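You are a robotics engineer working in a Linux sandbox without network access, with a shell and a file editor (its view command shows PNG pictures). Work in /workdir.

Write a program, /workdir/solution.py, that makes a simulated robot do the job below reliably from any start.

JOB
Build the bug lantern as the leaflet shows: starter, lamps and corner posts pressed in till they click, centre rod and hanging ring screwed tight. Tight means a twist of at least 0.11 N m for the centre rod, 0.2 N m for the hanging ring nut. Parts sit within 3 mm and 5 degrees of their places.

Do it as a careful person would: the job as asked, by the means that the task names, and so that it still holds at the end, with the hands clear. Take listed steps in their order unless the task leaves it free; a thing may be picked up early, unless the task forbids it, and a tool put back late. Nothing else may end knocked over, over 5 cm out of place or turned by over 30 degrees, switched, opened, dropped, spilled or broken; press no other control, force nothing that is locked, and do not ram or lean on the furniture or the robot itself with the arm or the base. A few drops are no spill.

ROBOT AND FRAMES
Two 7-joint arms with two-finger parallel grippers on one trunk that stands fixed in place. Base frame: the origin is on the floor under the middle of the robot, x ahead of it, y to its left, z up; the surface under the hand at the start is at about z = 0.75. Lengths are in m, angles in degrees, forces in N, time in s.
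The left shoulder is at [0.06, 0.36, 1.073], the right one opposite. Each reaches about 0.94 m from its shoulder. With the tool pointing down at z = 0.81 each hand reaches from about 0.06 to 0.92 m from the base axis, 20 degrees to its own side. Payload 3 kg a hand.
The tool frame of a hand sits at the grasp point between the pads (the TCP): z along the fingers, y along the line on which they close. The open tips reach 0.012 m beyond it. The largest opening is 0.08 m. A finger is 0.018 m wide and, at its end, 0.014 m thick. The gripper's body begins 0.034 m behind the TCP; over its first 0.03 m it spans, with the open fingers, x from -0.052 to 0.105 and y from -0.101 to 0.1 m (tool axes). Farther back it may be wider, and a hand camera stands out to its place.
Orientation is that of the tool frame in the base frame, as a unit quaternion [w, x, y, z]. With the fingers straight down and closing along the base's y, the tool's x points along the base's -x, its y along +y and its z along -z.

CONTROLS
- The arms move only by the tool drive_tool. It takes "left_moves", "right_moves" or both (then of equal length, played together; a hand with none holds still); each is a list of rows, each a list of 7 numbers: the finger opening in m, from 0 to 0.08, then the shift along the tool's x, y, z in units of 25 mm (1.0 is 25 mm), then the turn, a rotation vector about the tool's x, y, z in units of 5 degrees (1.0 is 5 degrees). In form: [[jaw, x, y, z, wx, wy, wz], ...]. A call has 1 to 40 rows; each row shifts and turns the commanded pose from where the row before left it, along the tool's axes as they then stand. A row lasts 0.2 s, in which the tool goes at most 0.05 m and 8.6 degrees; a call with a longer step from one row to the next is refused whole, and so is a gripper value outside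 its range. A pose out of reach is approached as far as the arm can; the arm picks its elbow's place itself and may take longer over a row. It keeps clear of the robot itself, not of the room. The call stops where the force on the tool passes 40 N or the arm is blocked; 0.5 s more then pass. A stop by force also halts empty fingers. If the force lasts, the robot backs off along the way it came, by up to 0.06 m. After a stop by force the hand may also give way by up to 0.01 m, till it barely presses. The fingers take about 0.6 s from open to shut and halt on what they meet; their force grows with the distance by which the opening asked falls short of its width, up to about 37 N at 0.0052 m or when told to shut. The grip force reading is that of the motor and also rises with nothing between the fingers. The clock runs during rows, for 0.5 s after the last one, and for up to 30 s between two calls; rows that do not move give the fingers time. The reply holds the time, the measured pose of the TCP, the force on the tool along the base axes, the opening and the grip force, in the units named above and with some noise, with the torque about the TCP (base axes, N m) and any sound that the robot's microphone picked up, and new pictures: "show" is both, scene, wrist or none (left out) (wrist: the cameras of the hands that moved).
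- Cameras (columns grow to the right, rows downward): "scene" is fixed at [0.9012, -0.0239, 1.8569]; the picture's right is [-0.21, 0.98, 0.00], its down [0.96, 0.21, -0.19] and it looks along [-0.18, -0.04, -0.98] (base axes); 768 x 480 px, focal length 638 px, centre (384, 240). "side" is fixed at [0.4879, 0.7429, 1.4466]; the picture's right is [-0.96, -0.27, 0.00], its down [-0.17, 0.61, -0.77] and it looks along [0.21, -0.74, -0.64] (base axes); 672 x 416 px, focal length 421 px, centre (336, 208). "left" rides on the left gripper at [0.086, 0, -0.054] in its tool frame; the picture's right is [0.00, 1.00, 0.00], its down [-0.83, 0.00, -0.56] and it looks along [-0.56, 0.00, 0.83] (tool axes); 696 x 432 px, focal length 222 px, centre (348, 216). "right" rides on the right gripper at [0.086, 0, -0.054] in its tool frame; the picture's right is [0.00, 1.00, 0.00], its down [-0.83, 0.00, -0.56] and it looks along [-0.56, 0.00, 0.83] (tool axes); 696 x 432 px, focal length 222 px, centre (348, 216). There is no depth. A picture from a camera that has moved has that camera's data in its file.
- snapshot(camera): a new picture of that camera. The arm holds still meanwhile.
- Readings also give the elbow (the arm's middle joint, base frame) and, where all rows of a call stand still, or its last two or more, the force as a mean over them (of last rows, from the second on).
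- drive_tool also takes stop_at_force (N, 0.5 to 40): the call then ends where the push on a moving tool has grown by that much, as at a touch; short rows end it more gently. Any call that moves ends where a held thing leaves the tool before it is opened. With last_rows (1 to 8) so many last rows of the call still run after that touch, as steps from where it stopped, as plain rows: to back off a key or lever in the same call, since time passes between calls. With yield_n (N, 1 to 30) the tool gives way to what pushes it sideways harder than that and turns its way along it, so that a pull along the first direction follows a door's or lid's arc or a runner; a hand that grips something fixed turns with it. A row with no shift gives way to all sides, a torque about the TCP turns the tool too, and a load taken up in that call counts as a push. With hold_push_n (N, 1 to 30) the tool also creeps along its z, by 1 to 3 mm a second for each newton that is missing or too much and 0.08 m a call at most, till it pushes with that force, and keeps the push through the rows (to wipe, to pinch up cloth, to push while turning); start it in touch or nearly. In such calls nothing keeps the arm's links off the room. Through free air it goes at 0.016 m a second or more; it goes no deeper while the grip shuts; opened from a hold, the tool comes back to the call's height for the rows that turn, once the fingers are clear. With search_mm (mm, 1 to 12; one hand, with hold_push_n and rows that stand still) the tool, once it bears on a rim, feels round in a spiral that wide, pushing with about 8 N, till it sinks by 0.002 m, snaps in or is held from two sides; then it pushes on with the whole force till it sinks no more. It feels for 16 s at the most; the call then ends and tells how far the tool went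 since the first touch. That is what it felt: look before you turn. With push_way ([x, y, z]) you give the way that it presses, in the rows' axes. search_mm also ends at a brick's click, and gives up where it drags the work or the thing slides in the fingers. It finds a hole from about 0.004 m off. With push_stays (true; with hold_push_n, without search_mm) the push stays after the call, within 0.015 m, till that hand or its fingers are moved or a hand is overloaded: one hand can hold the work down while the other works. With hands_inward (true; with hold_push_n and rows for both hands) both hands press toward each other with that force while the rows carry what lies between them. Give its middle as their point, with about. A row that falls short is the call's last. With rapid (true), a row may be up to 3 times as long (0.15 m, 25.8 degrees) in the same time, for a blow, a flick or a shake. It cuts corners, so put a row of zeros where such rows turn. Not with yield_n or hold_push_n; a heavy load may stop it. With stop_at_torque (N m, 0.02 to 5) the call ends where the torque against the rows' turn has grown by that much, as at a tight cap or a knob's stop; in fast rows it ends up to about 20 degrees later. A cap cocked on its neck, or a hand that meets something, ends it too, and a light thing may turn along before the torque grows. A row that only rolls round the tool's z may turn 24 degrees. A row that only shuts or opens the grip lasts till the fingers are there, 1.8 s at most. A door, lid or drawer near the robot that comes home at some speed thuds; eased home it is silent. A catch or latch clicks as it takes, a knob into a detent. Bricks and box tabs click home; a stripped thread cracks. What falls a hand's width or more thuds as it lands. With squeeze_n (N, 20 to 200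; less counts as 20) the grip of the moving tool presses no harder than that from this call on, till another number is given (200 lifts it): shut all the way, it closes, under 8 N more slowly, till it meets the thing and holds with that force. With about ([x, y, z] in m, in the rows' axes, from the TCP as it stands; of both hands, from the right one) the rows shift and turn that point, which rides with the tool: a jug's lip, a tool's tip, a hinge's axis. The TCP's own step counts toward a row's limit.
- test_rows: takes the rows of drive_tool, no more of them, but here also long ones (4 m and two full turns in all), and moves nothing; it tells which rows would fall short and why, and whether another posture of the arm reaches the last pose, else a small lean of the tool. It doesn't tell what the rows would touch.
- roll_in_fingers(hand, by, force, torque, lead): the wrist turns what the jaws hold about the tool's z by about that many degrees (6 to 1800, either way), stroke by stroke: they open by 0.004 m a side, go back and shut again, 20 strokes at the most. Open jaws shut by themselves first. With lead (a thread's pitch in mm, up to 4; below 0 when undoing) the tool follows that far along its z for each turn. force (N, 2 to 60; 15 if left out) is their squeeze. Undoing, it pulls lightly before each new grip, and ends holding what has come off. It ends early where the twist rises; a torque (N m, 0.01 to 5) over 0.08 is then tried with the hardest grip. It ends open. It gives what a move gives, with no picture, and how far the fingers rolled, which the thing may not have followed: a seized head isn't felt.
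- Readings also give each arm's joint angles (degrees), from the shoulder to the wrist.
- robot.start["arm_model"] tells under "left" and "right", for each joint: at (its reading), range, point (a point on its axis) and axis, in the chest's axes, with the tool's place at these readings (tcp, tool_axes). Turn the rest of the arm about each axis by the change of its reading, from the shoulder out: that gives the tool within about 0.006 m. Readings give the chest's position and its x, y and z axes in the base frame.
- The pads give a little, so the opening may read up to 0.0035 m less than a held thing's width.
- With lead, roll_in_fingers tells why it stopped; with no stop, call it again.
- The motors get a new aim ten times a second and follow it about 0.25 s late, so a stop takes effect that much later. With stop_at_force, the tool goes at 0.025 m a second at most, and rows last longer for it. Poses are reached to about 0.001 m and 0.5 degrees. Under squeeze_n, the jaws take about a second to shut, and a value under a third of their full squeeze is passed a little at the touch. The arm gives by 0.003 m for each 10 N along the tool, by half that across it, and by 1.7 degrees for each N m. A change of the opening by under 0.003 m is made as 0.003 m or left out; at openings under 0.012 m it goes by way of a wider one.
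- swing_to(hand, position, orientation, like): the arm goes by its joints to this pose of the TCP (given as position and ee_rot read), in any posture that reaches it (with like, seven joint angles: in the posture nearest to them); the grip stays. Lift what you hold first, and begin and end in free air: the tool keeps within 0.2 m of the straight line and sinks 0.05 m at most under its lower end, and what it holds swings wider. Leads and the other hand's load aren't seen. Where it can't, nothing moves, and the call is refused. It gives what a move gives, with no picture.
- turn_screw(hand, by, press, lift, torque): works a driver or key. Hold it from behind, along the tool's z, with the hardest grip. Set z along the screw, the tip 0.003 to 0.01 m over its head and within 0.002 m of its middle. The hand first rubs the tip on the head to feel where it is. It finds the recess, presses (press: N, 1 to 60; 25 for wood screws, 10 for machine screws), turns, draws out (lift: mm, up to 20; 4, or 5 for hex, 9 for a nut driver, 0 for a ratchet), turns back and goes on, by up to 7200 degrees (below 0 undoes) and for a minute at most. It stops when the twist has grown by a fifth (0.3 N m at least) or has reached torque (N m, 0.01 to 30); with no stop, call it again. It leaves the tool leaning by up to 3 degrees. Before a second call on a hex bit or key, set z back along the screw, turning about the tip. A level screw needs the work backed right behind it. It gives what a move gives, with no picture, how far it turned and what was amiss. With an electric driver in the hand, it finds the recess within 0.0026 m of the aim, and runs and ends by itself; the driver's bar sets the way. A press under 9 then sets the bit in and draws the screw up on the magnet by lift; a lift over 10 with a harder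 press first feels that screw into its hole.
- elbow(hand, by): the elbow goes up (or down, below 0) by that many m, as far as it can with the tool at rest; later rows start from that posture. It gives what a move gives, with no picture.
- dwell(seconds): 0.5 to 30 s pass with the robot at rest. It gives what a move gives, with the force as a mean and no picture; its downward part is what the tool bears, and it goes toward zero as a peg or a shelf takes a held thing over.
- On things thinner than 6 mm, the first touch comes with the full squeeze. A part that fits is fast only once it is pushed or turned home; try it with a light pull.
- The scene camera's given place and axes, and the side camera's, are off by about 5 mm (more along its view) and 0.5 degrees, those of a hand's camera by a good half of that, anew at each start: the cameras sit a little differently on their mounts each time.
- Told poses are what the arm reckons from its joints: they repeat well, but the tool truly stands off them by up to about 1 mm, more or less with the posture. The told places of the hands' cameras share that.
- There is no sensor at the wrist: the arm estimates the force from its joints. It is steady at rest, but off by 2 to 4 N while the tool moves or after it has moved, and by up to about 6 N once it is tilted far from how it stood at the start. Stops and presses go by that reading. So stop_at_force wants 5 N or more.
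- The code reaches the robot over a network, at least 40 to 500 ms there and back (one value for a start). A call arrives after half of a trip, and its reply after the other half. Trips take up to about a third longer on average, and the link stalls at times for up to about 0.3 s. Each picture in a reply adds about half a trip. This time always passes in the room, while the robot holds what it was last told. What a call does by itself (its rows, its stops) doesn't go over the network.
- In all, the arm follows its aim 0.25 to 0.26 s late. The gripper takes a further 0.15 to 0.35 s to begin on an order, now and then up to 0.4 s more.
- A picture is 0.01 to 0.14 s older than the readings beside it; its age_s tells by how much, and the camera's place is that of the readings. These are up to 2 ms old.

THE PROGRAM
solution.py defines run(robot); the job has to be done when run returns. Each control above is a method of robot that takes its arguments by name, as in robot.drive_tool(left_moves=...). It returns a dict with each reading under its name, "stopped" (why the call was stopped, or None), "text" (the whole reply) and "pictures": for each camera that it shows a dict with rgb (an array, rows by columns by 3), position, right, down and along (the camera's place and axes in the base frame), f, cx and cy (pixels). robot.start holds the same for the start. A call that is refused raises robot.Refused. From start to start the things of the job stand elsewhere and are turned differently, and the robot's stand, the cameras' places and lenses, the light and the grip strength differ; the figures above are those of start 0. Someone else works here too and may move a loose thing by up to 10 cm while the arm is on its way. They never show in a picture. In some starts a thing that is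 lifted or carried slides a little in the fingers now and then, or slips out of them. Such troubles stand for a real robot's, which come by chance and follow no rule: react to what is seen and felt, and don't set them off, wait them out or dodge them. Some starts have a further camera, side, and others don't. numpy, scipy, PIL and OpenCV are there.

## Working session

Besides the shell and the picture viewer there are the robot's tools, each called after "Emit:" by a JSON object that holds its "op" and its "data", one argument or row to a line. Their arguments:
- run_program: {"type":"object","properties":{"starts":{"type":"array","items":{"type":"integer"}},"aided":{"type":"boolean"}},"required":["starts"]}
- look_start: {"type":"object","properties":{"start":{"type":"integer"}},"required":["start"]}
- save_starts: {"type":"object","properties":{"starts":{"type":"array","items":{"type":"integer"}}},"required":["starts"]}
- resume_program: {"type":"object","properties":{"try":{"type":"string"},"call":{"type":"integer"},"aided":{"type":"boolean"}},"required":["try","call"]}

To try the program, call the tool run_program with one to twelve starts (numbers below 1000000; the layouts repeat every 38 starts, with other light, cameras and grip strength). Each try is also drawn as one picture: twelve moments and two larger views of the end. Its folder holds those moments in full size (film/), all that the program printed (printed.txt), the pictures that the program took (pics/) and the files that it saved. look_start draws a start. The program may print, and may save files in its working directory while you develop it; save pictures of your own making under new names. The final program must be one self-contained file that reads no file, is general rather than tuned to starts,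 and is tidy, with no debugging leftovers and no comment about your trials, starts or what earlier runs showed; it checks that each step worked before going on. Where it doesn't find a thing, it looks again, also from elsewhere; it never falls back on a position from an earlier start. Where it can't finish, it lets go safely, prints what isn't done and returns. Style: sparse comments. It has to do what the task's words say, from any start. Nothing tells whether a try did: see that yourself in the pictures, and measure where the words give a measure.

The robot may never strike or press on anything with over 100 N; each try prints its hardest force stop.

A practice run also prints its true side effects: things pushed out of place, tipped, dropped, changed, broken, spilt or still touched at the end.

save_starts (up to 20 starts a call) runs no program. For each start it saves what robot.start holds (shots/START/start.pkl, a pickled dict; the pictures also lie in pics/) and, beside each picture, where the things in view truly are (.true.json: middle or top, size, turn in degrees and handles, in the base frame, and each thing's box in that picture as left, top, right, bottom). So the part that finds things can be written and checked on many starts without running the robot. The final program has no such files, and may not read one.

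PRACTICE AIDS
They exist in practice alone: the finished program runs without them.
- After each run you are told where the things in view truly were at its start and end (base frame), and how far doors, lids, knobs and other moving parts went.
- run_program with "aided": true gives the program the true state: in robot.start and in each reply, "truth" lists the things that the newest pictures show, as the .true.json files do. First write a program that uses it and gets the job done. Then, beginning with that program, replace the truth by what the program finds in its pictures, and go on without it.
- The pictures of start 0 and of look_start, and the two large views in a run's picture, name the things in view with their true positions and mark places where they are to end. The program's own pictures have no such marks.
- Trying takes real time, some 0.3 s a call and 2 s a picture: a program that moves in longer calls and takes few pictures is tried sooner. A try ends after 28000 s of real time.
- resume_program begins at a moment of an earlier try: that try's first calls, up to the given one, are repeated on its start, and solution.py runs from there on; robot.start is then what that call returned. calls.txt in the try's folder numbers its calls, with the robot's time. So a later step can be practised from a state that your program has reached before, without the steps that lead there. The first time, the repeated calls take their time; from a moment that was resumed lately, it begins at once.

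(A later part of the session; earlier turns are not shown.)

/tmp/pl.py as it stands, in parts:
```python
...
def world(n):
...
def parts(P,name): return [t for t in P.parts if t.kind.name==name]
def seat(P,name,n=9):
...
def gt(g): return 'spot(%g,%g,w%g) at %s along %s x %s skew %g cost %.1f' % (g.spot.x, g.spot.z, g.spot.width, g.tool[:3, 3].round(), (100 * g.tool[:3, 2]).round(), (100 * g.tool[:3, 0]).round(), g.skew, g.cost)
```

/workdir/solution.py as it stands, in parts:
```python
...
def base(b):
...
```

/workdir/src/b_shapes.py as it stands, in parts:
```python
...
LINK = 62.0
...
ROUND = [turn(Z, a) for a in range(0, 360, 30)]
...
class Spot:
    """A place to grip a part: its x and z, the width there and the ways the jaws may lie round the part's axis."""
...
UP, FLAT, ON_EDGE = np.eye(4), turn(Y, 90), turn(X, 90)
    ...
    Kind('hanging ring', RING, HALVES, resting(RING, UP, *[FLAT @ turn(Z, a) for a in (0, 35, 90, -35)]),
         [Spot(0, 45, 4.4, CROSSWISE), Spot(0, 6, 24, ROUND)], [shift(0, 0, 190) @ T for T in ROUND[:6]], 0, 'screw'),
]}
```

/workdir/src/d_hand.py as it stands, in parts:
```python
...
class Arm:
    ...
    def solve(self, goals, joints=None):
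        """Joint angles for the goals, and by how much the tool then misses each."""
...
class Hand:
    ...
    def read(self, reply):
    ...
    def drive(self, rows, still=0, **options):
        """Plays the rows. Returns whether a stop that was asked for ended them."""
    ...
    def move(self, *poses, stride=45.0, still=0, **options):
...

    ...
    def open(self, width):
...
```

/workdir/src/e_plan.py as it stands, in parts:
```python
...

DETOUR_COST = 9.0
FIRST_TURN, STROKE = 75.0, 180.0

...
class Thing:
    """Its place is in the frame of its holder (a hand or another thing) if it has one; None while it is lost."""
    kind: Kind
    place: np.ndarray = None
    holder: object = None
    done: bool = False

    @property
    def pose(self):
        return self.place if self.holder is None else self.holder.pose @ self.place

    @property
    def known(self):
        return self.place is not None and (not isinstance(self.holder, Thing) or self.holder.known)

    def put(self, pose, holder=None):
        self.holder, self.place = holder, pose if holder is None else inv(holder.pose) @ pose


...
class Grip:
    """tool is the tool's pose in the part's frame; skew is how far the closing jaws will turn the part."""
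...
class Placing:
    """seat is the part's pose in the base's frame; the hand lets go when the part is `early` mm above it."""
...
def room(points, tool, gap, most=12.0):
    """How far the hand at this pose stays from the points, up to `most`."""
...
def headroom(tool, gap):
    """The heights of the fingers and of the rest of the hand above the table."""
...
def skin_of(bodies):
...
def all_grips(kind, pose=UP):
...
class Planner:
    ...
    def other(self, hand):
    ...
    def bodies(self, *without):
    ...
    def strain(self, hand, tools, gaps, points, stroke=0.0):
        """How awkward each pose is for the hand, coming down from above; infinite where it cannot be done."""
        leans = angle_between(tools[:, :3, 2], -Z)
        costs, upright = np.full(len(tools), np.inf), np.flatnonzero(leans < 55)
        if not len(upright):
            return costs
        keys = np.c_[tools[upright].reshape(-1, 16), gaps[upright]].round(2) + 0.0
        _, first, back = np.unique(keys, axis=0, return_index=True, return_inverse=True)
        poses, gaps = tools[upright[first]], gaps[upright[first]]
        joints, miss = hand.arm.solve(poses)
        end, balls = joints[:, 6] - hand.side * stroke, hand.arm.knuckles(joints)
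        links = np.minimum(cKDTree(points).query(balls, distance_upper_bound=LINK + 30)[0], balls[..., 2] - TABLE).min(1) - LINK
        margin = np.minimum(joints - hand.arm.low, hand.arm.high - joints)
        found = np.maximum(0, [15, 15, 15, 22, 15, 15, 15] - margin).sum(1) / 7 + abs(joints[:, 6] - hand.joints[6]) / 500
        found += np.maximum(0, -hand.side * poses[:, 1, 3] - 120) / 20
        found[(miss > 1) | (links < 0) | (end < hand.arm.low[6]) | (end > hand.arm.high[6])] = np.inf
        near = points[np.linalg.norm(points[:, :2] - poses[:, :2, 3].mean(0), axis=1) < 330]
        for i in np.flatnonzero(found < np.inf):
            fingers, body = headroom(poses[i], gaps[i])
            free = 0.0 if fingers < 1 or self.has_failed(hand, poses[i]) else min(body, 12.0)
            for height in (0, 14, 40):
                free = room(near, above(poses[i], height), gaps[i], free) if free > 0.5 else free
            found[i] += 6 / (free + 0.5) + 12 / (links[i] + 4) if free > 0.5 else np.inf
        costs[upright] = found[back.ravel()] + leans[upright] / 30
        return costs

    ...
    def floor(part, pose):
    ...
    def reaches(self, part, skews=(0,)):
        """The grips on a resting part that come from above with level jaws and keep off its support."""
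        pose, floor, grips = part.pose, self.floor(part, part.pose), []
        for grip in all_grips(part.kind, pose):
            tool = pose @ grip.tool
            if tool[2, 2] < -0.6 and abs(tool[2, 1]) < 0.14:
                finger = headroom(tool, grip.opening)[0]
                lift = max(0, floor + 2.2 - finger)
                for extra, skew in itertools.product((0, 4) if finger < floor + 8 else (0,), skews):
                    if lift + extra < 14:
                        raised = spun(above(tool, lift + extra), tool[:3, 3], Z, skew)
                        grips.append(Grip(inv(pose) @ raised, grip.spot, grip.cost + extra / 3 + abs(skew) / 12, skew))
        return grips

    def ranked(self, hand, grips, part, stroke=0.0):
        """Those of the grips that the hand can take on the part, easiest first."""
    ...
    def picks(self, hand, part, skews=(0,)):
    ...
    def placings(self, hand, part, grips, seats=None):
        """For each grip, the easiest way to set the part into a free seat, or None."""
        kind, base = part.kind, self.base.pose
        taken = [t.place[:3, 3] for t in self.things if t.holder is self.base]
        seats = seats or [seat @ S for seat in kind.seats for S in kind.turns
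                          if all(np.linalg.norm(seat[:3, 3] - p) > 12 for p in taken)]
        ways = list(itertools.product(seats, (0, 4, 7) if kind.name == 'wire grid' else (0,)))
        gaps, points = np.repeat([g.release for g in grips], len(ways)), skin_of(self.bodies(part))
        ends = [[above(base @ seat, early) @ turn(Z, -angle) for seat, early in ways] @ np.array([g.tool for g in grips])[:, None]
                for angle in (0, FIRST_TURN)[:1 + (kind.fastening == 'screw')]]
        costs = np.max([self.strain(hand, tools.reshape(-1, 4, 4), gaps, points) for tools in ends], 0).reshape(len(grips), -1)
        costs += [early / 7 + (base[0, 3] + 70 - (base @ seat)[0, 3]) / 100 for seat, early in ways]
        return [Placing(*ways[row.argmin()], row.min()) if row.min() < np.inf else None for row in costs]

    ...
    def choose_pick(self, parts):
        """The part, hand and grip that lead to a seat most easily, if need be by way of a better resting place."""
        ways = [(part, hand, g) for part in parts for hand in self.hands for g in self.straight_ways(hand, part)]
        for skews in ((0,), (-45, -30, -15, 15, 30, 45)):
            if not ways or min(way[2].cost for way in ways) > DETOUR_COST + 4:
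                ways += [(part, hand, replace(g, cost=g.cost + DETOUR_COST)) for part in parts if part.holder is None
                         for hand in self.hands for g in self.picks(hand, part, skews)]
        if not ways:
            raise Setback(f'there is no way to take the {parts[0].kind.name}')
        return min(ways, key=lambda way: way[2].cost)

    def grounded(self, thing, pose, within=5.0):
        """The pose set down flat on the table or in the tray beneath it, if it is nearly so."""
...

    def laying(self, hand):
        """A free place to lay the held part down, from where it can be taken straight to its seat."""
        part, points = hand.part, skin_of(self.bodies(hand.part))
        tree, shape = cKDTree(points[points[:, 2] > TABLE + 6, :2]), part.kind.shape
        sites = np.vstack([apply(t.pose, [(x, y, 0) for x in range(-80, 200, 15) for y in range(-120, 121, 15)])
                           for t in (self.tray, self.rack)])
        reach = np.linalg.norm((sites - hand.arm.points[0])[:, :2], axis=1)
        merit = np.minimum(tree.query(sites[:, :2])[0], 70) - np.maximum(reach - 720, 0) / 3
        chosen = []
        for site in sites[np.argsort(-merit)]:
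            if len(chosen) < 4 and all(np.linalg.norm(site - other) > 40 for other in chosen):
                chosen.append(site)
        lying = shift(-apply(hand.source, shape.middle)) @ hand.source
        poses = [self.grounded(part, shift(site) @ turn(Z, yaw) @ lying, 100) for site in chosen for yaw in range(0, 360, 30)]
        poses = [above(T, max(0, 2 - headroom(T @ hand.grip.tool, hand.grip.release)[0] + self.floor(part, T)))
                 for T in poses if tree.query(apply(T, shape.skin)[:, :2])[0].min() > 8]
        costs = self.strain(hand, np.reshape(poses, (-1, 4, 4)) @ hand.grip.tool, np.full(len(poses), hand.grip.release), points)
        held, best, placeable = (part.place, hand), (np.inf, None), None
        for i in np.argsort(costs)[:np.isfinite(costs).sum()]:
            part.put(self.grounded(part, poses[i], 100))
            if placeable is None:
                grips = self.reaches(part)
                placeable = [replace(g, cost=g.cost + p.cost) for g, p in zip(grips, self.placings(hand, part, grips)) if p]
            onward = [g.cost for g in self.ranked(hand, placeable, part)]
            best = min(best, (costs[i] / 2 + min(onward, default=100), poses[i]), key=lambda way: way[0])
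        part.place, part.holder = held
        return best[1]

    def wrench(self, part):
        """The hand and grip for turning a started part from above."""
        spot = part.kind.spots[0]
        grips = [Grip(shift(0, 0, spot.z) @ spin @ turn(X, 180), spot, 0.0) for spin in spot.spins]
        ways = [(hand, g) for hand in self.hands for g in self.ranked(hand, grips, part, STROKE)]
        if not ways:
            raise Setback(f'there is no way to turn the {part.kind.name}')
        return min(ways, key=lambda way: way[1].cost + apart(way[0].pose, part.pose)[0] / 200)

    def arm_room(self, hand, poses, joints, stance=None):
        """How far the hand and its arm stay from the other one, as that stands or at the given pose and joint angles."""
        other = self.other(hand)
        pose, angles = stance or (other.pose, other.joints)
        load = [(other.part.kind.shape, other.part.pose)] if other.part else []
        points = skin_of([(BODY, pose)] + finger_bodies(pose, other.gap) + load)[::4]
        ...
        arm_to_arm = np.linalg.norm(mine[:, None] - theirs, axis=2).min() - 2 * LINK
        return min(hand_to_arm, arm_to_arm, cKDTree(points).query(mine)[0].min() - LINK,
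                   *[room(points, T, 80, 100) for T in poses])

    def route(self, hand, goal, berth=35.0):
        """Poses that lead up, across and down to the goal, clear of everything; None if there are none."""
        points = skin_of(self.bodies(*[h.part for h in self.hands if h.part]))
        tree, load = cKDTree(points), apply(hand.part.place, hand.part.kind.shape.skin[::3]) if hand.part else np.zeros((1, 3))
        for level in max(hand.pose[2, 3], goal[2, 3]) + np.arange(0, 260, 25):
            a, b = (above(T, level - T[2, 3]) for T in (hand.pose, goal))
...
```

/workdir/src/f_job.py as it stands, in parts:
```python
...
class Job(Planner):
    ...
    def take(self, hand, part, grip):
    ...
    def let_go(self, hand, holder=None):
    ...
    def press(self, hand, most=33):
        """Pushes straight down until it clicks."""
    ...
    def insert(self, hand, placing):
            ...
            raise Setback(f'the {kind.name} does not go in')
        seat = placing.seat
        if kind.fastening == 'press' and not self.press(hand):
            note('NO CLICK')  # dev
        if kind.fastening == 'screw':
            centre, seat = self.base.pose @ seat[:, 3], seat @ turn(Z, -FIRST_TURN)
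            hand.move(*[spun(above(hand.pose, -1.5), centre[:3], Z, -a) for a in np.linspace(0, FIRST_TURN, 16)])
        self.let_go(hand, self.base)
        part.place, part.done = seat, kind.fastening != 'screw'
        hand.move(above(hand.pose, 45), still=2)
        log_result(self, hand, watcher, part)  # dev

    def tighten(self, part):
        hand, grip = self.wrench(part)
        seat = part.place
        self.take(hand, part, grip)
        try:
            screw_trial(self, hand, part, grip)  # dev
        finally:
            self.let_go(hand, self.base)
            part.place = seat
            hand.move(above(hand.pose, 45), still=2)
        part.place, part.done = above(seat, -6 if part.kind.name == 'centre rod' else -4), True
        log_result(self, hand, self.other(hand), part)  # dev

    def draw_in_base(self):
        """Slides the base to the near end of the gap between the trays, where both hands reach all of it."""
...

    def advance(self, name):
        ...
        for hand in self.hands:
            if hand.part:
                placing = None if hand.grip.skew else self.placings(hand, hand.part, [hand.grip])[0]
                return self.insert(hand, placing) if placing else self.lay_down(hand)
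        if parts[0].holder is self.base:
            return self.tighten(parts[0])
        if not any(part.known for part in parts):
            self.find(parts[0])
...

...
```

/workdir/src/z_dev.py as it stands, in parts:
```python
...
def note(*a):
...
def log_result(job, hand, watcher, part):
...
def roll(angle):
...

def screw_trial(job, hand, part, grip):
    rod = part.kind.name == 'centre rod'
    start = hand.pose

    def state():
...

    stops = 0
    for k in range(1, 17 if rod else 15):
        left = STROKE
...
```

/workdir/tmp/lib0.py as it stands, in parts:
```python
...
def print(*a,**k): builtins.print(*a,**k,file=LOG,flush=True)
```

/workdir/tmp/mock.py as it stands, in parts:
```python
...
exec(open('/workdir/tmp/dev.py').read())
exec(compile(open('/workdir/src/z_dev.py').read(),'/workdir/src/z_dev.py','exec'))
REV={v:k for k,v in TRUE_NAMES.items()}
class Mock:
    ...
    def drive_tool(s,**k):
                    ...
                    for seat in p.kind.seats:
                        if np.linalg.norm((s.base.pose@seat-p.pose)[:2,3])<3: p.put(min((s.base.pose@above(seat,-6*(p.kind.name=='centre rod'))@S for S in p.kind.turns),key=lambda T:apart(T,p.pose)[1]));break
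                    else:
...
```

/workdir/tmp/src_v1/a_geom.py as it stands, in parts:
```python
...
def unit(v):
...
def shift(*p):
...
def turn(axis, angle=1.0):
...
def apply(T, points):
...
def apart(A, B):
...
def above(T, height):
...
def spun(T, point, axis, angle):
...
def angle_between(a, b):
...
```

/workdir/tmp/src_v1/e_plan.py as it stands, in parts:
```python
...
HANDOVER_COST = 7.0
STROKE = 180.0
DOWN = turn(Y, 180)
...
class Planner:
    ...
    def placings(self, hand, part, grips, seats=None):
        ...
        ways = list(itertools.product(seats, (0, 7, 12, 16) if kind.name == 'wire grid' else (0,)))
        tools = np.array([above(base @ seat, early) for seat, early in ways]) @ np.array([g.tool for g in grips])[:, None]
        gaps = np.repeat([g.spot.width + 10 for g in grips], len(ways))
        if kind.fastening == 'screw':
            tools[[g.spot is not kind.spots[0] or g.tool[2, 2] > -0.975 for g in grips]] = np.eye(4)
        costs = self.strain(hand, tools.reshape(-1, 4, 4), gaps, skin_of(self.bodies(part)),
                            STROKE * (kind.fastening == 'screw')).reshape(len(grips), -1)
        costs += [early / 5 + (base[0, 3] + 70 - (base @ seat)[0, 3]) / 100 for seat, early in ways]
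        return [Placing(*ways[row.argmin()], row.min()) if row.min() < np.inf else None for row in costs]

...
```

```bash
cd /workdir; python3 - <<'EOF'
p='src/e_plan.py';s=open(p).read()
a=s.index("        tree, shape = cKDTree(points[points[:, 2] > TABLE + 6, :2])");b=s.index("        costs = self.strain(hand, np.reshape(poses")
s=s[:a]+'''        tree, shape = cKDTree(points[points[:, 2] > TABLE + 6, :2]), part.kind.shape
        sites = np.vstack([apply(t.pose, [(x, y, 0) for x in range(-100, 200, 12) for y in range(-144, 145, 12)])
                           for t in (self.tray, self.rack)])
        far = np.maximum(np.linalg.norm((sites - hand.arm.points[0])[:, :2], axis=1) - 700, 0)
        poses = []
        for yaw in range(0, 360, 20):
            lying = turn(Z, yaw) @ shift(-apply(hand.source, shape.middle)) @ hand.source
            free = tree.query(sites[:, None, :2] + apply(lying, shape.skin[::len(shape.skin) // 40])[:, :2])[0].min(1)
            merit = np.where(free > 9, np.minimum(free, 45) - far / 5, -np.inf)
            for _ in range(2):
                if merit.max() > -np.inf:
                    site = sites[merit.argmax()]
                    merit[np.linalg.norm(sites - site, axis=1) < 45] = -np.inf
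                    T = self.grounded(part, shift(site) @ lying, 100)
                    fingers = headroom(T @ hand.grip.tool, hand.grip.release)[0]
                    poses.append(above(T, max(0, self.floor(part, T) + 2 - fingers)))
'''+s[b:]
s=s.replace("if not ways or min(way[2].cost for way in ways) > DETOUR_COST + 4:","if not ways:")
s=s.replace('''                ways += [(part, hand, replace(g, cost=g.cost + DETOUR_COST)) for part in parts if part.holder is None
                         for hand in self.hands for g in self.picks(hand, part, skews)]''','''                ways = [(part, hand, g) for part in parts if part.holder is None
                        for hand in self.hands for g in self.picks(hand, part, skews)]''')
s=s.replace("DETOUR_COST = 9.0\n","")
open(p,'w').write(s)
p='src/b_shapes.py';s=open(p).read()
s=s.replace("Spot(0, 6, 24, ROUND)]","Spot(0, 10, 24, ROUND)]")
open(p,'w').write(s)
p='tmp/mock.py';s=open(p).read()
s=s.replace("<3: p.put(min(","<3: p.put(above(p.pose,1.5) if p.kind.fastening=='screw' else min(")
open(p,'w').write(s)
EOF
cat > tmp/t14.py <<'EOF'
exec(open('/workdir/tmp/pl.py').read())
P=world(4)
for k in('centre rod','starter'): seat(P,k)
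l=parts(P,'lamp')[1];h=P.hands[1]
G=P.reaches(l,(0,-60,-45,-30,-15,15,30,45,60));T=l.pose@np.array([g.tool for g in G]);q,m=h.arm.solve(T)
c=P.strain(h,T,np.array([g.opening for g in G]),skin_of(P.bodies()))
pts=skin_of(P.bodies())
for i in np.argsort(m)[:25]: print(gt(G[i]),'lean %.0f'%angle_between(T[i,:3,2],-Z),q[i].round(),m[i].round(1),c[i],round(room(pts,T[i],G[i].opening),1),G[i].opening)
print(h.arm.low,h.arm.high)
EOF
OMP_NUM_THREADS=1 python3 tmp/t14.py
```

```text
spot(0,12,w32) at [-7.  0. 12.] along [72. 59. 37.] x [ 69. -63. -34.] skew 60 cost 5.0 lean 43 [  6.  85. -16.  41.  -9.  15.  36.] 0.0 inf -16.6 80.0
spot(0,12,w32) at [-11.   0.  12.] along [72. 59. 37.] x [ 69. -63. -34.] skew 60 cost 6.3 lean 43 [  6.  84. -16.  42. -10.  15.  36.] 0.0 inf -16.6 80.0
spot(0,12,w32) at [-11.   0.  12.] along [72. 59. 37.] x [-69.  63.  34.] skew 60 cost 6.3 lean 43 [   6.   84.  -16.   42.  -10.   15. -144.] 0.0 8.431319304376665 1.4 80.0
spot(0,12,w32) at [-7.  0. 12.] along [72. 59. 37.] x [-69.  63.  34.] skew 60 cost 5.0 lean 43 [   6.   85.  -16.   41.   -9.   15. -144.] 0.0 inf -1.2 80.0
spot(0,42,w27) at [-12.   0.  42.] along [72. 59. 37.] x [ 69. -63. -34.] skew 60 cost 6.3 lean 43 [  4.  89. -18.  34.  -2.  18.  29.] 1.2 inf -16.9 80.0
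spot(0,42,w27) at [-12.   0.  42.] along [72. 59. 37.] x [-69.  63.  34.] skew 60 cost 6.3 lean 43 [   4.   89.  -18.   34.   -1.   18. -151.] 1.3 inf -2.0 80.0
spot(0,12,w32) at [-11.   0.  12.] along [71. 48. 51.] x [ 70. -52. -49.] skew 45 cost 5.1 lean 43 [ 11.  89. -32.  34.  -2.  27.  54.] 1.8 inf -16.9 75.25483399593904
spot(0,12,w32) at [-11.   0.  12.] along [71. 48. 51.] x [-70.  52.  49.] skew 45 cost 5.1 lean 43 [  12.   89.  -32.   34.   -2.   27. -126.] 1.9 inf 2.7 75.25483399593904
spot(0,42,w27) at [-8.  0. 42.] along [72. 59. 37.] x [ 69. -63. -34.] skew 60 cost 5.0 lean 43 [  4.  89. -19.  34.  -0.  17.  29.] 2.3 inf -16.9 80.0
spot(0,42,w27) at [-8.  0. 42.] along [72. 59. 37.] x [-69.  63.  34.] skew 60 cost 5.0 lean 43 [   4.   89.  -19.   34.   -0.   17. -151.] 2.4 inf -1.3 80.0
spot(0,12,w32) at [-7.  0. 12.] along [71. 48. 51.] x [ 70. -52. -49.] skew 45 cost 3.8 lean 43 [ 12.  90. -33.  34.  -1.  27.  54.] 2.8 inf -16.9 75.25483399593904
spot(0,12,w32) at [-7.  0. 12.] along [71. 48. 51.] x [-70.  52.  49.] skew 45 cost 3.8 lean 43 [  12.   90.  -33.   34.   -1.   27. -126.] 2.9 inf -0.1 75.25483399593904
spot(0,42,w27) at [-12.   0.  42.] along [71. 48. 51.] x [ 70. -52. -49.] skew 45 cost 5.1 lean 43 [  9.  89. -32.  34.  -0.  26.  51.] 7.4 inf -15.5 68.18376618407356
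spot(0,42,w27) at [-12.   0.  42.] along [71. 48. 51.] x [-70.  52.  49.] skew 45 cost 5.1 lean 43 [   9.   89.  -32.   34.   -0.   26. -129.] 7.5 inf 1.6 68.18376618407356
spot(0,67,w27) at [-13.   0.  67.] along [72. 59. 37.] x [ 69. -63. -34.] skew 60 cost 6.3 lean 43 [  5.  90. -25.  34.  14.  17.  20.] 7.7 inf -15.3 80.0
spot(0,67,w27) at [-13.   0.  67.] along [72. 59. 37.] x [-69.  63.  34.] skew 60 cost 6.3 lean 43 [   5.   90.  -25.   34.   14.   17. -160.] 7.8 inf -1.7 80.0
spot(0,42,w27) at [-8.  0. 42.] along [71. 48. 51.] x [ 70. -52. -49.] skew 45 cost 3.8 lean 43 [  9.  90. -32.  34.  -0.  26.  51.] 8.4 inf -15.5 68.18376618407356
spot(0,42,w27) at [-8.  0. 42.] along [71. 48. 51.] x [-70.  52.  49.] skew 45 cost 3.8 lean 43 [   9.   90.  -32.   34.   -0.   26. -129.] 8.5 inf -1.1 68.18376618407356
spot(0,67,w27) at [-9.  0. 67.] along [72. 59. 37.] x [ 69. -63. -34.] skew 60 cost 5.0 lean 43 [  4.  90. -24.  34.  11.  17.  21.] 8.7 inf -15.3 80.0
spot(0,67,w27) at [-9.  0. 67.] along [72. 59. 37.] x [-69.  63.  34.] skew 60 cost 5.0 lean 43 [   4.   90.  -24.   34.   11.   17. -159.] 8.8 inf -2.1 80.0
spot(0,12,w32) at [-11.   0.  12.] along [ 69.  63. -34.] x [-72.  59. -37.] skew -60 cost 6.3 lean 47 [-17.  90.  38.  34.   7.  34. 108.] 9.6 inf -1.5 80.0
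spot(0,12,w32) at [-11.   0.  12.] along [ 69.  63. -34.] x [ 72. -59.  37.] skew -60 cost 6.3 lean 47 [-17.  90.  38.  34.   7.  34. -72.] 9.7 inf -10.7 80.0
spot(0,12,w32) at [-7.  0. 12.] along [ 69.  63. -34.] x [-72.  59. -37.] skew -60 cost 5.0 lean 47 [-17.  90.  37.  34.   9.  33. 107.] 10.7 inf -4.2 80.0
spot(0,12,w32) at [-7.  0. 12.] along [ 69.  63. -34.] x [ 72. -59.  37.] skew -60 cost 5.0 lean 47 [-17.  90.  37.  34.   9.  33. -73.] 10.7 inf -10.0 80.0
spot(0,12,w32) at [-11.   0.  12.] along [87. 41. 27.] x [ 48. -76. -42.] skew 60 cost 6.3 lean 28 [  3.  84. -10.  34.  -0.  35.  23.] 11.5 inf -3.6 80.0
[-155.  -90. -155.   34. -155.  -24. -200.] [155.  90. 155. 165. 155. 170. 110.]
```

```bash
cd /workdir; python3 - <<'EOF'
p='src/e_plan.py';s=open(p).read()
s=s.replace("if tool[2, 2] < -0.6 and abs","if tool[2, 2] < -0.45 and abs")
s=s.replace("np.flatnonzero(leans < 55)","np.flatnonzero(leans < 64)")
s=s.replace("costs[upright] = found[back.ravel()] + leans[upright] / 30","costs[upright] = found[back.ravel()] + leans[upright] / 30 + np.maximum(0, leans[upright] - 50) / 5")
s=s.replace('''                for extra, skew in itertools.product((0, 4) if finger < floor + 8 else (0,), skews):
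                    if lift + extra < 14:
                        raised = spun(above(tool, lift + extra), tool[:3, 3], Z, skew)
                        grips.append(Grip(inv(pose) @ raised, grip.spot, grip.cost + extra / 3 + abs(skew) / 12, skew))
''','''                for extra, skew, back in itertools.product((0, 4) if finger < floor + 8 else (0,), skews, (0, 6)):
                    if lift + extra < 14 and (skew or not back):
                        moved = spun(above(tool, lift + extra), tool[:3, 3], Z, skew)
                        moved = shift(-back * unit(moved[:2, 2]), 0) @ moved
                        grips.append(Grip(inv(pose) @ moved, grip.spot, grip.cost + (extra + back) / 3 + abs(skew) / 12, skew))
''')
s=s.replace("for skews in ((0,), (-45, -30, -15, 15, 30, 45)):","for skews in ((0,), (-45, -30, -15, 15, 30, 45), (-60, 60)):")
open(p,'w').write(s)
EOF
export OMP_NUM_THREADS=1; (timeout 560 python3 tmp/mock.py 0 4 28 22 13 > tmp/o1.txt 2>&1 &  timeout 560 python3 tmp/mock.py 5 3 29 26 1 > tmp/o2.txt 2>&1; wait); cut -c1-200 tmp/o1.txt tmp/o2.txt | uniq -f3 | head -60
```

```text
0 lays 2 skews []    49   607   50 FINISHED
         8   145    9 WARN hand hits right centre rod -2.5
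        48   574   50 WARN hand hits right roof -0.3
        48   580   50 WARN hand hits right hanging ring -0.6
4 lays 7 skews ['45', '45']    58   676  108 FINISHED
        23   276   73 GAVE UP too many setbacks
        57   639  107 WARN hand hits right roof -1.5
        57   644  107 WARN hand hits right hanging ring -0.6
28 lays 3 skews ['-45']    56   632  163 FINISHED
        12   165  120 WARN hand hits right centre rod -2.5
        55   600  162 WARN hand hits right roof -0.3
22 lays 1 skews ['-30']    41   563  204 FINISHED
         6   138  170 WARN hand hits right centre rod -2.5
        18   218  182 WARN hand hits right wire grid -4.1
        40   531  204 WARN hand hits right roof -0.4
13 lays 8 skews ['-30', '45']    63   707  267 FINISHED
        29   316  234 GAVE UP too many setbacks
        62   671  266 WARN hand hits right roof -1.6
        63   676  267 WARN hand hits right hanging ring -0.6
5 lays 7 skews ['-45', '-30']    56   681   56 FINISHED
        22   287   23 GAVE UP too many setbacks
        55   644   55 WARN hand hits right roof -0.3
3 lays 7 skews ['-45', '-45']    56   669  112 FINISHED
        22   277   79 GAVE UP too many setbacks
        55   637  111 WARN hand hits right roof -0.3
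        55   642  111 WARN hand hits right hanging ring -0.6
29 lays 2 skews []    91   620  202 FINISHED
         2    25  113 WARN short left 3 [5.] [ 17.  60.   1.  30.  -1.  90. -72.]
        18   199  130 SETBACK: there is no way to take the lamp
        60   221  171 GAVE UP too many setbacks
        72   320  183 WARN short left 32 [2.] [  1.  60. -18.  30.  16.  91. -98.]
        90   582  201 WARN hand hits right roof -0.3
26 lays 2 skews ['30', '45']    52   598  254 FINISHED
         7   143  209 WARN hand hits right centre rod -2.5
        51   566  253 WARN hand hits right roof -0.4
1 lays 7 skews ['45', '-45']    49   663  303 FINISHED
        21   272  274 GAVE UP too many setbacks
        49   627  302 WARN hand hits right roof -1.5
        49   632  302 WARN hand hits right hanging ring -0.6
```

```bash
cd /workdir; for n in 3 29; do echo == $n; grep -E "PICK lamp|PLACE lamp|LAY|released|seek lamp" tmp/mock/$n.txt | cut -c1-220 | head -12; done; grep -B6 -A2 "hits right centre" tmp/mock/0.txt | cut -c1-200;  grep -B6 -A2 "hits right wire" tmp/mock/22.txt | cut -c1-200; grep "PLACE hang" tmp/mock/{0,4}.txt
```

```text
== 3
    1    25   57   seek lamp 1.00 [ 882.2 -151.2  759.8] z[-16 -99  -3] yaw 81.0 ERR [0. 0. 0.] tilt 92.0/92.0 yaw 81.0/81.0
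    1    25   57   seek lamp 1.00 [ 898.7 -280.4  759.8] z[-37 -93  -3] yaw 68.0 ERR [0. 0. 0.] tilt 92.0/92.0 yaw 68.0/68.0
    6   117   62 PICK lamp right spot(0,67,w27) at [-8.8  0.  66.7] along [ 71.  -0. -71.] x [-71.   0. -71.] skew 0 cost 8.5 lean 47 [-17.  77.  23.  51.  32.  50.  78.]
    7   140   63 PLACE lamp right [34.  0. 30.] early 0 cost 3.1 lean 45 room 12.0 [   2.   43.   29.  102.   50.   30. -112.]
   11   161   67 PICK lamp right spot(0,67,w27) at [-7.9  0.  66.7] along [ 96.  21. -17.] x [ 27. -68.  69.] skew -45 cost 6.5 lean 17 [  6.  71.   5.  55.   6.  39. -33.]
   12   175   68 LAY lamp [ 947.6 -367.1  759.8] z[-94  33  -3] yaw -19.0
   12   180   69   released at 0.0
   13   184   69 PICK lamp right spot(0,67,w27) at [-7.9  0.  66.7] along [ 97.  -0. -26.] x [26. -0. 97.] skew 0 cost 1.6 lean 17 [ 4. 70. -4. 56. -5. 38. 25.]
   14   195   70 LAY lamp [ 947.6 -367.1  759.8] z[-94  33  -3] yaw -19.0
   14   198   70   released at 0.0
   15   203   71 PICK lamp right spot(0,67,w27) at [-7.9 -0.  66.7] along [ 97.   0. -26.] x [26. -0. 97.] skew 0 cost 1.6 lean 17 [ 4. 70. -4. 56. -5. 38. 25.]
   16   213   72 LAY lamp [ 947.6 -367.1  759.8] z[-94  33  -3] yaw -19.0
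== 29
    1    25  113   seek lamp 1.00 [ 781.5 -382.   759.8] z[100   0  -3] yaw 180.0 ERR [0. 0. 0.] tilt 92.0/92.0 yaw 180.0/180.0
    1    25  113   seek lamp 1.00 [ 948.7 -297.6  759.8] z[  -5 -100   -3] yaw 87.0 ERR [0. 0. 0.] tilt 92.0/92.0 yaw 87.0/87.0
    9   136  121 PICK lamp right spot(0,12,w32) at [-4.1  0.  11.9] along [100.  -0.  -0.] x [  0.   0. 100.] skew 0 cost 1.1 lean 2 [  -2.   58.   -0.   74.   -0.   50. -182.]
   12   151  124 LAY lamp [ 751.8 -230.6  763.8] z[-100    0   -3] yaw -0.0
   12   161  124   released at 4.0
   13   165  125 PICK lamp right spot(0,91,w27) at [-9.7  0.  90.7] along [ 87.   0. -50.] x [-50.   0. -87.] skew 0 cost 9.9 lean 32 [  32.   43.  -21.  126.  -11.  -18. -148.]
   14   181  126 PLACE lamp right [34.  0. 30.] early 0 cost 5.3 lean 60 room 12.0 [   1.   54.   34.   87.   56.   36. -117.]
   89   552  200 LAY hanging ring [ 686.9 -290.2  766.1] z[  4 100   0] yaw 87.5
   89   558  200   released at 4.0
    8   143    9   refit base 1.00 [655.  -0. 750.] z[  0   0 100] yaw -90.0 ERR [0. 0. 0.] tilt 0.0/0.0 yaw -90.0/-90.0
    8   143    9   watcher [ 0.  0.  0.  0. -0. -0.] 1.0
    8   143    9   sight 0.80 [-0.  0.  0. -0. -0. -0.] ERR [0. 0. 0.] tilt 0.0/0.0 yaw -90.0/-90.0
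    8   143    9   sight 0.80 [-0.  0.  0. -0. -0. -0.] ERR [0. 0. 0.] tilt 0.0/0.0 yaw -90.0/-90.0
    8   143    9   line up [  0.   0. -33.] 0.0
    8   145    9     #87 r drive 3  [655.  34. 892.] q [ 25  41  11  86  -9  54 -52] F [0, 0, 0.0] T [0, 0, 0] gap 27.0/0  
    8   145    9 WARN hand hits right centre rod -2.5
    8   147    9     #88 r drive 1 {'stop_at_force': 6} [655.  34. 871.] q [ 25  43  11  86  -9  52 -51] F [0, 0, 0.0] T [0, 0, 0] gap 27.0/0 stopped: force 
    8   147    9   lowered -0.0
   18   208  181     #134 l drive 1  [702. 204. 905.] q [ 31  26 -18 123  -8   3  25] F [0, 0, 0.0] T [0, 0, 0] gap 15.0/0  
   18   209  181     #135 l drive 1  [702. 204. 895.] q [ 31  28 -18 122  -8   2  25] F [0, 0, 0.0] T [0, 0, 0] gap 15.0/0  
   18   211  181     #136 l drive 1 {'stop_at_force': 8} [702. 204. 850.] q [ 30  34 -17 121  -7  -2  26] F [0, 0, 0.0] T [0, 0, 0] gap 15.0/0  
   18   213  181     #137 l drive 1  [702. 204. 850.] q [ 30  34 -17 121  -7  -2  26] F [0, 0, 0.0] T [0, 0, 0] gap 3.0/0  
   18   213  181 PLACE wire grid left [ -0.  -28.5  30. ] early 7 cost 5.9 lean 30 room 1.4 [ 12.  46.  15.  85.  26.  42. -87.]
   18   218  181     #138 l drive 24  [731.   13.5 908. ] q [  6  45  22  85  19  43 -82] F [0, 0, 0.0] T [0, 0, 0] gap 3.0/0  
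   18   218  182 WARN hand hits right wire grid -4.1
   18   223  182     #139 r drive 21  [ 540. -430. 1040.] q [-25  -9  16 133   3  55 -11] F [0, 0, 0.0] T [0, 0, 0] gap 33.0/0  
   18   223  182   view 34 left
tmp/mock/0.txt:   48   565   49 PLACE hanging ring right [  0.   0. 190.] early 0 cost 4.8 lean 45 room 2.1 [   4.   29.   23.  105.   51.   40. -106.]
tmp/mock/4.txt:   57   628  106 PLACE hanging ring right [  0.   0. 190.] early 0 cost 4.8 lean 45 room 2.2 [ -0.  34.  34. 106.  48.  10. -82.]
```

```bash
cd /workdir; python3 - <<'EOF'
p='src/e_plan.py';s=open(p).read()
s=s.replace("FIRST_TURN, STROKE = 75.0, 180.0","STROKE = 180.0")
a=s.index("        gaps, points = np.repeat([g.release");b=s.index("        return [Placing(*ways[row.argmin()]")
s=s[:a]+'''        tools = np.array([above(base @ seat, early) for seat, early in ways]) @ np.array([g.tool for g in grips])[:, None]
        if kind.fastening == 'screw':
            tools[[g.spot is not kind.spots[0] or g.tool[2, 2] > -0.975 for g in grips]] = UP
        costs = self.strain(hand, tools.reshape(-1, 4, 4), np.repeat([g.release for g in grips], len(ways)),
                            skin_of(self.bodies(part)), STROKE * (kind.fastening == 'screw')).reshape(len(grips), -1)
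        far_first = [-0.01, 0.04 * hand.side * (kind.name == 'lamp'), 0]
        costs += [3 + early / 7 + base[:3, :3] @ seat[:3, 3] @ far_first for seat, early in ways]
'''+s[b:]
s=s.replace('''                ways = [(part, hand, g) for part in parts if part.holder is None
                        for hand''','''                ways = [(part, hand, replace(g, cost=g.cost + 6 * (not g.stands))) for part in parts if part.holder is None
                        for hand''')
s=s.replace('''    @property
    def release(self):''','''    @property
    def stands(self):
        """Whether the hand could stand the part up with this grip."""
        return self.tool[2, 2] < -0.55 and not self.skew

    @property
    def release(self):''')
a=s.index("    def laying(");b=s.index("    def wrench(")
s=s[:a]+'''    def free_places(self, hand, rest, points):
        """Poses like the given one, in every yaw, in which the held part would lie clear of everything."""
        part, shape, tree = hand.part, hand.part.kind.shape, cKDTree(points[points[:, 2] > TABLE + 6, :2])
        sites = np.vstack([apply(t.pose, [(x, y, 0) for x in range(-100, 200, 12) for y in range(-144, 145, 12)])
                           for t in (self.tray, self.rack)])
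        far = np.maximum(np.linalg.norm((sites - hand.arm.points[0])[:, :2], axis=1) - 700, 0)
        for yaw in range(0, 360, 20):
            lying = turn(Z, yaw) @ shift(-apply(rest, shape.middle)) @ rest
            free = tree.query(sites[:, None, :2] + apply(lying, shape.skin[::len(shape.skin) // 40])[:, :2])[0].min(1)
            merit = np.where((free > 9) & (far < 150), np.minimum(free, 45) - far / 5, -np.inf)
            for _ in range(2):
                if merit.max() > -np.inf:
                    site = sites[merit.argmax()]
                    merit[np.linalg.norm(sites - site, axis=1) < 45] = -np.inf
                    T = self.grounded(part, shift(site) @ lying, 100)
                    yield above(T, max(0, self.floor(part, T) + 2 - headroom(T @ hand.grip.tool, hand.grip.release)[0]))

    def laying(self, hand):
        """The pose in which to set the held part down so that it is easiest to go on from there."""
        part, points = hand.part, skin_of(self.bodies(hand.part))
        held, best = part.place, (np.inf, None)
        for rest in [hand.source] + [UP] * int(hand.grip.tool[2, 2] < -0.5):
            poses, onward = list(self.free_places(hand, rest, points)), None
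            costs = self.strain(hand, np.reshape(poses, (-1, 4, 4)) @ hand.grip.tool, np.full(len(poses), hand.grip.release), points)
            for i in np.flatnonzero(costs < np.inf):
                part.put(self.grounded(part, poses[i], 100))
                if onward is None:
                    grips = self.reaches(part)
                    onward = [replace(g, cost=g.cost + (p.cost if p else 20))
                              for g, p in zip(grips, self.placings(hand, part, grips)) if p or g.stands]
                cost = costs[i] / 2 + min([g.cost for g in self.ranked(hand, onward, part)], default=100)
                best = min(best, (cost, poses[i]), key=lambda way: way[0])
        part.place, part.holder = held, hand
        return best[1]

'''+s[b:]
s=s.replace('''        points = skin_of(self.bodies(*[h.part for h in self.hands if h.part]))
        tree, load = cKDTree(points), apply(''','''        points = skin_of(self.bodies(*[h.part for h in self.hands if h.part]))
        tree, load = cKDTree(points), apply(''')
s=s.replace('''        return min(hand_to_arm, arm_to_arm, cKDTree(points).query(mine)[0].min() - LINK,''','''        if hand.part:
            carried = skin_of([(hand.part.kind.shape, T @ hand.part.place) for T in poses])[::5]
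            hand_to_arm = min(hand_to_arm, room(carried, pose, 80, 100))
        return min(hand_to_arm, arm_to_arm, cKDTree(points).query(mine)[0].min() - LINK,''')
open(p,'w').write(s)
p='src/b_shapes.py';s=open(p).read()
s=s.replace("Spot(0, 10, 24, ROUND)]","Spot(0, 12, 24, ROUND)]")
open(p,'w').write(s)
p='src/f_job.py';s=open(p).read()
a=s.index("        seat = placing.seat\n");b=s.index("    def draw_in_base(")
s=s[:a]+'''        if kind.fastening == 'screw':
            return self.screw(hand, placing.seat)
        if kind.fastening == 'press' and not self.press(hand):
            note('NO CLICK')  # dev
        self.let_go(hand, self.base)
        part.place, part.done = placing.seat, True
        hand.move(above(hand.pose, 45), still=2)
        log_result(self, hand, watcher, part)  # dev

    def screw(self, hand, seat):
        part = hand.part
        try:
            screw_trial(self, hand, part, seat)  # dev
        finally:
            self.let_go(hand, self.base)
            part.place = seat
            hand.move(above(hand.pose, 45), still=2)
        part.place, part.done = above(seat, -6 if part.kind.name == 'centre rod' else -4), True
        log_result(self, hand, self.other(hand), part)  # dev

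'''+s[b:]
s=s.replace('''            return self.tighten(parts[0])
''','''            seat, (hand, grip) = parts[0].place, self.wrench(parts[0])
            self.take(hand, parts[0], grip)
            return self.screw(hand, seat)
''')
open(p,'w').write(s)
p='src/z_dev.py';s=open(p).read()
s=s.replace('''def screw_trial(job, hand, part, grip):
    rod = part.kind.name == 'centre rod'
    start = hand.pose
''','''def screw_trial(job, hand, part, seat):
    rod = part.kind.name == 'centre rod'
    centre = (job.base.pose @ seat)[:3, 3]
    grip = min((g for g in all_grips(part.kind) if g.spot is part.kind.spots[0] and g.tool[2, 2] < -0.999), key=lambda g: apart(g.tool, hand.grip.tool)[1])
    start = above(job.base.pose @ seat, (part.pose[2, 3] - centre[2])) @ grip.tool
    hand.move(*[above(spun(hand.pose, centre, Z, -a), -0.5 - a / STROKE) for a in np.arange(7.5, STROKE + 1, 7.5)])
    hand.open(14 if rod else 44)
    hand.drive(roll(-STROKE))
    hand.move(above(start, -0.5))
    hand.open(0)
''')
s=s.replace("for k in range(1, 17 if rod else 15):","for k in range(2, 17 if rod else 15):")
open(p,'w').write(s)
p='tmp/mock.py';s=open(p).read()
s=s.replace("above(p.pose,1.5) if p.kind.fastening=='screw' else min(","min(")
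open(p,'w').write(s)
EOF
export OMP_NUM_THREADS=1; (timeout 560 python3 tmp/mock.py 0 4 28 22 13 > tmp/o1.txt 2>&1 &  timeout 560 python3 tmp/mock.py 5 3 29 26 1 > tmp/o2.txt 2>&1; wait); cut -c1-200 tmp/o1.txt tmp/o2.txt | uniq -f3 | head -60
```

```text
0 lays 7 skews []    67   637   67 FINISHED
        66   630   67 GAVE UP too many setbacks
4 lays 9 skews ['45', '45']    73   691  139 FINISHED
        72   680  138 GAVE UP too many setbacks
28 lays 8 skews ['-45']    76   667  214 FINISHED
        76   659  214 GAVE UP too many setbacks
22 lays 7 skews ['-30']    63   625  277 FINISHED
        63   615  276 GAVE UP too many setbacks
13 lays 8 skews ['-30', '45']    75   676  351 FINISHED
        75   667  351 GAVE UP too many setbacks
5 lays 7 skews ['-45']    69   638   71 FINISHED
        69   634   71 GAVE UP too many setbacks
3 lays 8 skews ['-45', '-30']    68   665  139 FINISHED
        68   659  138 GAVE UP too many setbacks
29 lays 7 skews []   102   631  239 FINISHED
         1    25  140 WARN short left 3 [5.] [ 17.  60.   1.  30.  -1.  90. -72.]
        13   163  152 SETBACK: there is no way to take the lamp
        51   186  190 GAVE UP too many setbacks
26 lays 7 skews ['30', '45']    68   635  307 FINISHED
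        68   626  307 GAVE UP too many setbacks
1 lays 8 skews ['45']    66   674  373 FINISHED
        66   665  373 GAVE UP too many setbacks
```

```bash
cd /workdir; for n in 0; do echo == $n; grep -E "PICK hang|PLACE hang|LAY|released|seek hang" tmp/mock/$n.txt | cut -c1-220 | head -14; done; cat > tmp/t14.py <<'EOF'
exec(open('/workdir/tmp/pl.py').read())
P=world(29)
for k in('centre rod','starter'): seat(P,k)
l=parts(P,'lamp')[1];h=P.hands[1]
G=P.reaches(l,(0,-60,-45,-30,-15,15,30,45,60));T=l.pose@np.array([g.tool for g in G]);q,m=h.arm.solve(T)
c=P.strain(h,T,np.array([g.opening for g in G]),skin_of(P.bodies()))
pts=skin_of(P.bodies())
for i in np.argsort(m)[:16]: print(gt(G[i]),'lean %.0f'%angle_between(T[i,:3,2],-Z),q[i].round(),m[i].round(1),c[i],round(room(pts,T[i],G[i].opening),1),G[i].opening)
EOF
OMP_NUM_THREADS=1 python3 tmp/t14.py; grep -E "seek (leaf|hang)" tmp/mock/29.txt
```

```text
== 0
    1    25    3   seek hanging ring 1.00 [ 742.7 -314.5  766.1] z[100  -2   0] yaw -1.0 ERR [0. 0. 0.] tilt 90.0/90.0 yaw -1.0/-1.0
   10   154   11 LAY lamp [ 685.  -399.1  763.8] z[-74  67  -3] yaw -42.0
   10   161   12   released at 4.0
   45   512   46 PICK hanging ring right spot(0,12,w24) at [-1.1  0.  12. ] along [100.  -0.  -0.] x [  -0.    0. -100.] skew 0 cost 8.4 lean 0 [ 4. 50.  0. 89. -0. 41.  5.]
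   48   526   49 LAY hanging ring [ 634.5 -375.6  766.1] z[100  -2   0] yaw -1.0
   48   531   49   released at 4.0
   48   535   49 PICK hanging ring right spot(0,12,w24) at [-4.2  0.  12. ] along [ 71.  -0. -71.] x [-71.   0. -71.] skew 0 cost 3.2 lean 45 [-1. 62. -0. 66. -0. 97. -0.]
   51   547   52 LAY hanging ring [ 634.5 -375.6  766.1] z[100  -2   0] yaw 145.4
   52   551   52   released at 4.0
   52   555   53 PICK hanging ring right spot(0,12,w24) at [-4.2  0.  12. ] along [ 71.  -0. -71.] x [-71.   0. -71.] skew 0 cost 3.1 lean 45 [-1. 62. -0. 66. -0. 97. -0.]
   56   566   57 LAY hanging ring [ 634.5 -375.6  766.1] z[100  -2   0] yaw 172.9
   56   569   57   released at 4.0
   56   574   57 PICK hanging ring right spot(0,12,w24) at [-4.2  0.  12. ] along [ 71.  -0. -71.] x [-71.   0. -71.] skew 0 cost 3.1 lean 45 [-1. 62. -0. 66. -0. 97. -0.]
   60   584   61 LAY hanging ring [ 634.5 -375.6  766.1] z[100  -2   0] yaw 178.5
spot(0,42,w27) at [-11.  -5.  39.] along [51. 73. 44.] x [-86.  46.  24.] skew 60 cost 8.3 lean 58 [ 19.  90. -42.  41. -26.  20. -93.] 0.0 inf -10.4 80.0
spot(0,91,w27) at [-14.  -5.  88.] along [72. 59. 37.] x [-69.  63.  34.] skew 60 cost 8.3 lean 43 [   8.   85.  -22.   39.  -18.   26. -120.] 0.0 inf -0.3 80.0
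spot(0,91,w27) at [-14.  -5.  88.] along [72. 59. 37.] x [ 69. -63. -34.] skew 60 cost 8.3 lean 43 [  8.  85. -22.  39. -18.  26.  60.] 0.0 inf -15.1 80.0
spot(0,91,w27) at [-14.  -5.  94.] along [ 69.  63. -34.] x [ 72. -59.  37.] skew -60 cost 8.3 lean 47 [-15.  84.  27.  44.  18.  18. -63.] 0.0 inf 5.5 80.0
spot(0,91,w27) at [-10.  -5.  88.] along [72. 59. 37.] x [ 69. -63. -34.] skew 60 cost 7.0 lean 43 [  8.  86. -22.  37. -17.  26.  60.] 0.0 inf -15.1 80.0
spot(0,91,w27) at [-13.  -5.  94.] along [ 48.  76. -42.] x [ 87. -41.  27.] skew -60 cost 8.3 lean 62 [-22.  90.  49.  46.  31.  10. -95.] 0.0 inf 2.4 80.0
spot(0,91,w27) at [-10.   0.  91.] along [ 69.  63. -34.] x [ 72. -59.  37.] skew -60 cost 5.0 lean 47 [-12.  88.  26.  36.  17.  22. -61.] 0.0 inf -0.3 80.0
spot(0,12,w32) at [-7. -5. 15.] along [ 69.  63. -34.] x [ 72. -59.  37.] skew -60 cost 7.0 lean 47 [ -7.  87.  25.  40.  14.  16. -54.] 0.0 inf -10.2 80.0
spot(0,91,w27) at [-13.  -5.  88.] along [51. 73. 44.] x [ 86. -46. -24.] skew 60 cost 8.3 lean 58 [ 18.  89. -44.  46. -23.  14.  85.] 0.0 inf -9.9 80.0
spot(0,67,w27) at [-13.  -5.  64.] along [72. 59. 37.] x [ 69. -63. -34.] skew 60 cost 8.3 lean 43 [ 10.  87. -22.  35. -18.  28.  61.] 0.0 inf -16.7 80.0
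spot(0,12,w32) at [-11.  -5.  15.] along [ 69.  63. -34.] x [ 72. -59.  37.] skew -60 cost 8.3 lean 47 [ -8.  86.  25.  42.  15.  15. -54.] 0.0 inf -11.2 80.0
spot(0,42,w27) at [-8. -5. 45.] along [ 69.  63. -34.] x [ 72. -59.  37.] skew -60 cost 7.0 lean 47 [-10.  86.  26.  42.  16.  16. -58.] 0.0 inf -13.7 80.0
spot(0,91,w27) at [-9. -5. 94.] along [ 48.  76. -42.] x [ 87. -41.  27.] skew -60 cost 7.0 lean 62 [-21.  90.  47.  45.  35.  11. -97.] 0.0 inf -0.4 80.0
spot(0,67,w27) at [-13.  -5.  64.] along [72. 59. 37.] x [-69.  63.  34.] skew 60 cost 8.3 lean 43 [  10.   87.  -22.   35.  -18.   28. -119.] 0.0 inf -5.4 80.0
spot(0,67,w27) at [-12.  -5.  64.] along [51. 73. 44.] x [ 86. -46. -24.] skew 60 cost 8.3 lean 58 [ 19.  89. -43.  44. -25.  16.  86.] 0.0 inf -8.4 80.0
spot(0,42,w27) at [-8.  0. 42.] along [ 69.  63. -34.] x [ 72. -59.  37.] skew -60 cost 5.0 lean 47 [ -8.  89.  25.  35.  15.  20. -56.] 0.0 inf -14.1 80.0
    1    25  139   seek leaflet 1.00 [961.9 170.7 750. ] z[  0   0 100] yaw 0.5 ERR [0. 0. 0.] tilt 0.0/0.0 yaw 0.5/0.5
    1    25  139   seek hanging ring 1.00 [ 690.5 -284.6  766.1] z[99 13  0] yaw 7.5 ERR [0. 0. 0.] tilt 90.0/90.0 yaw 7.5/7.5
```

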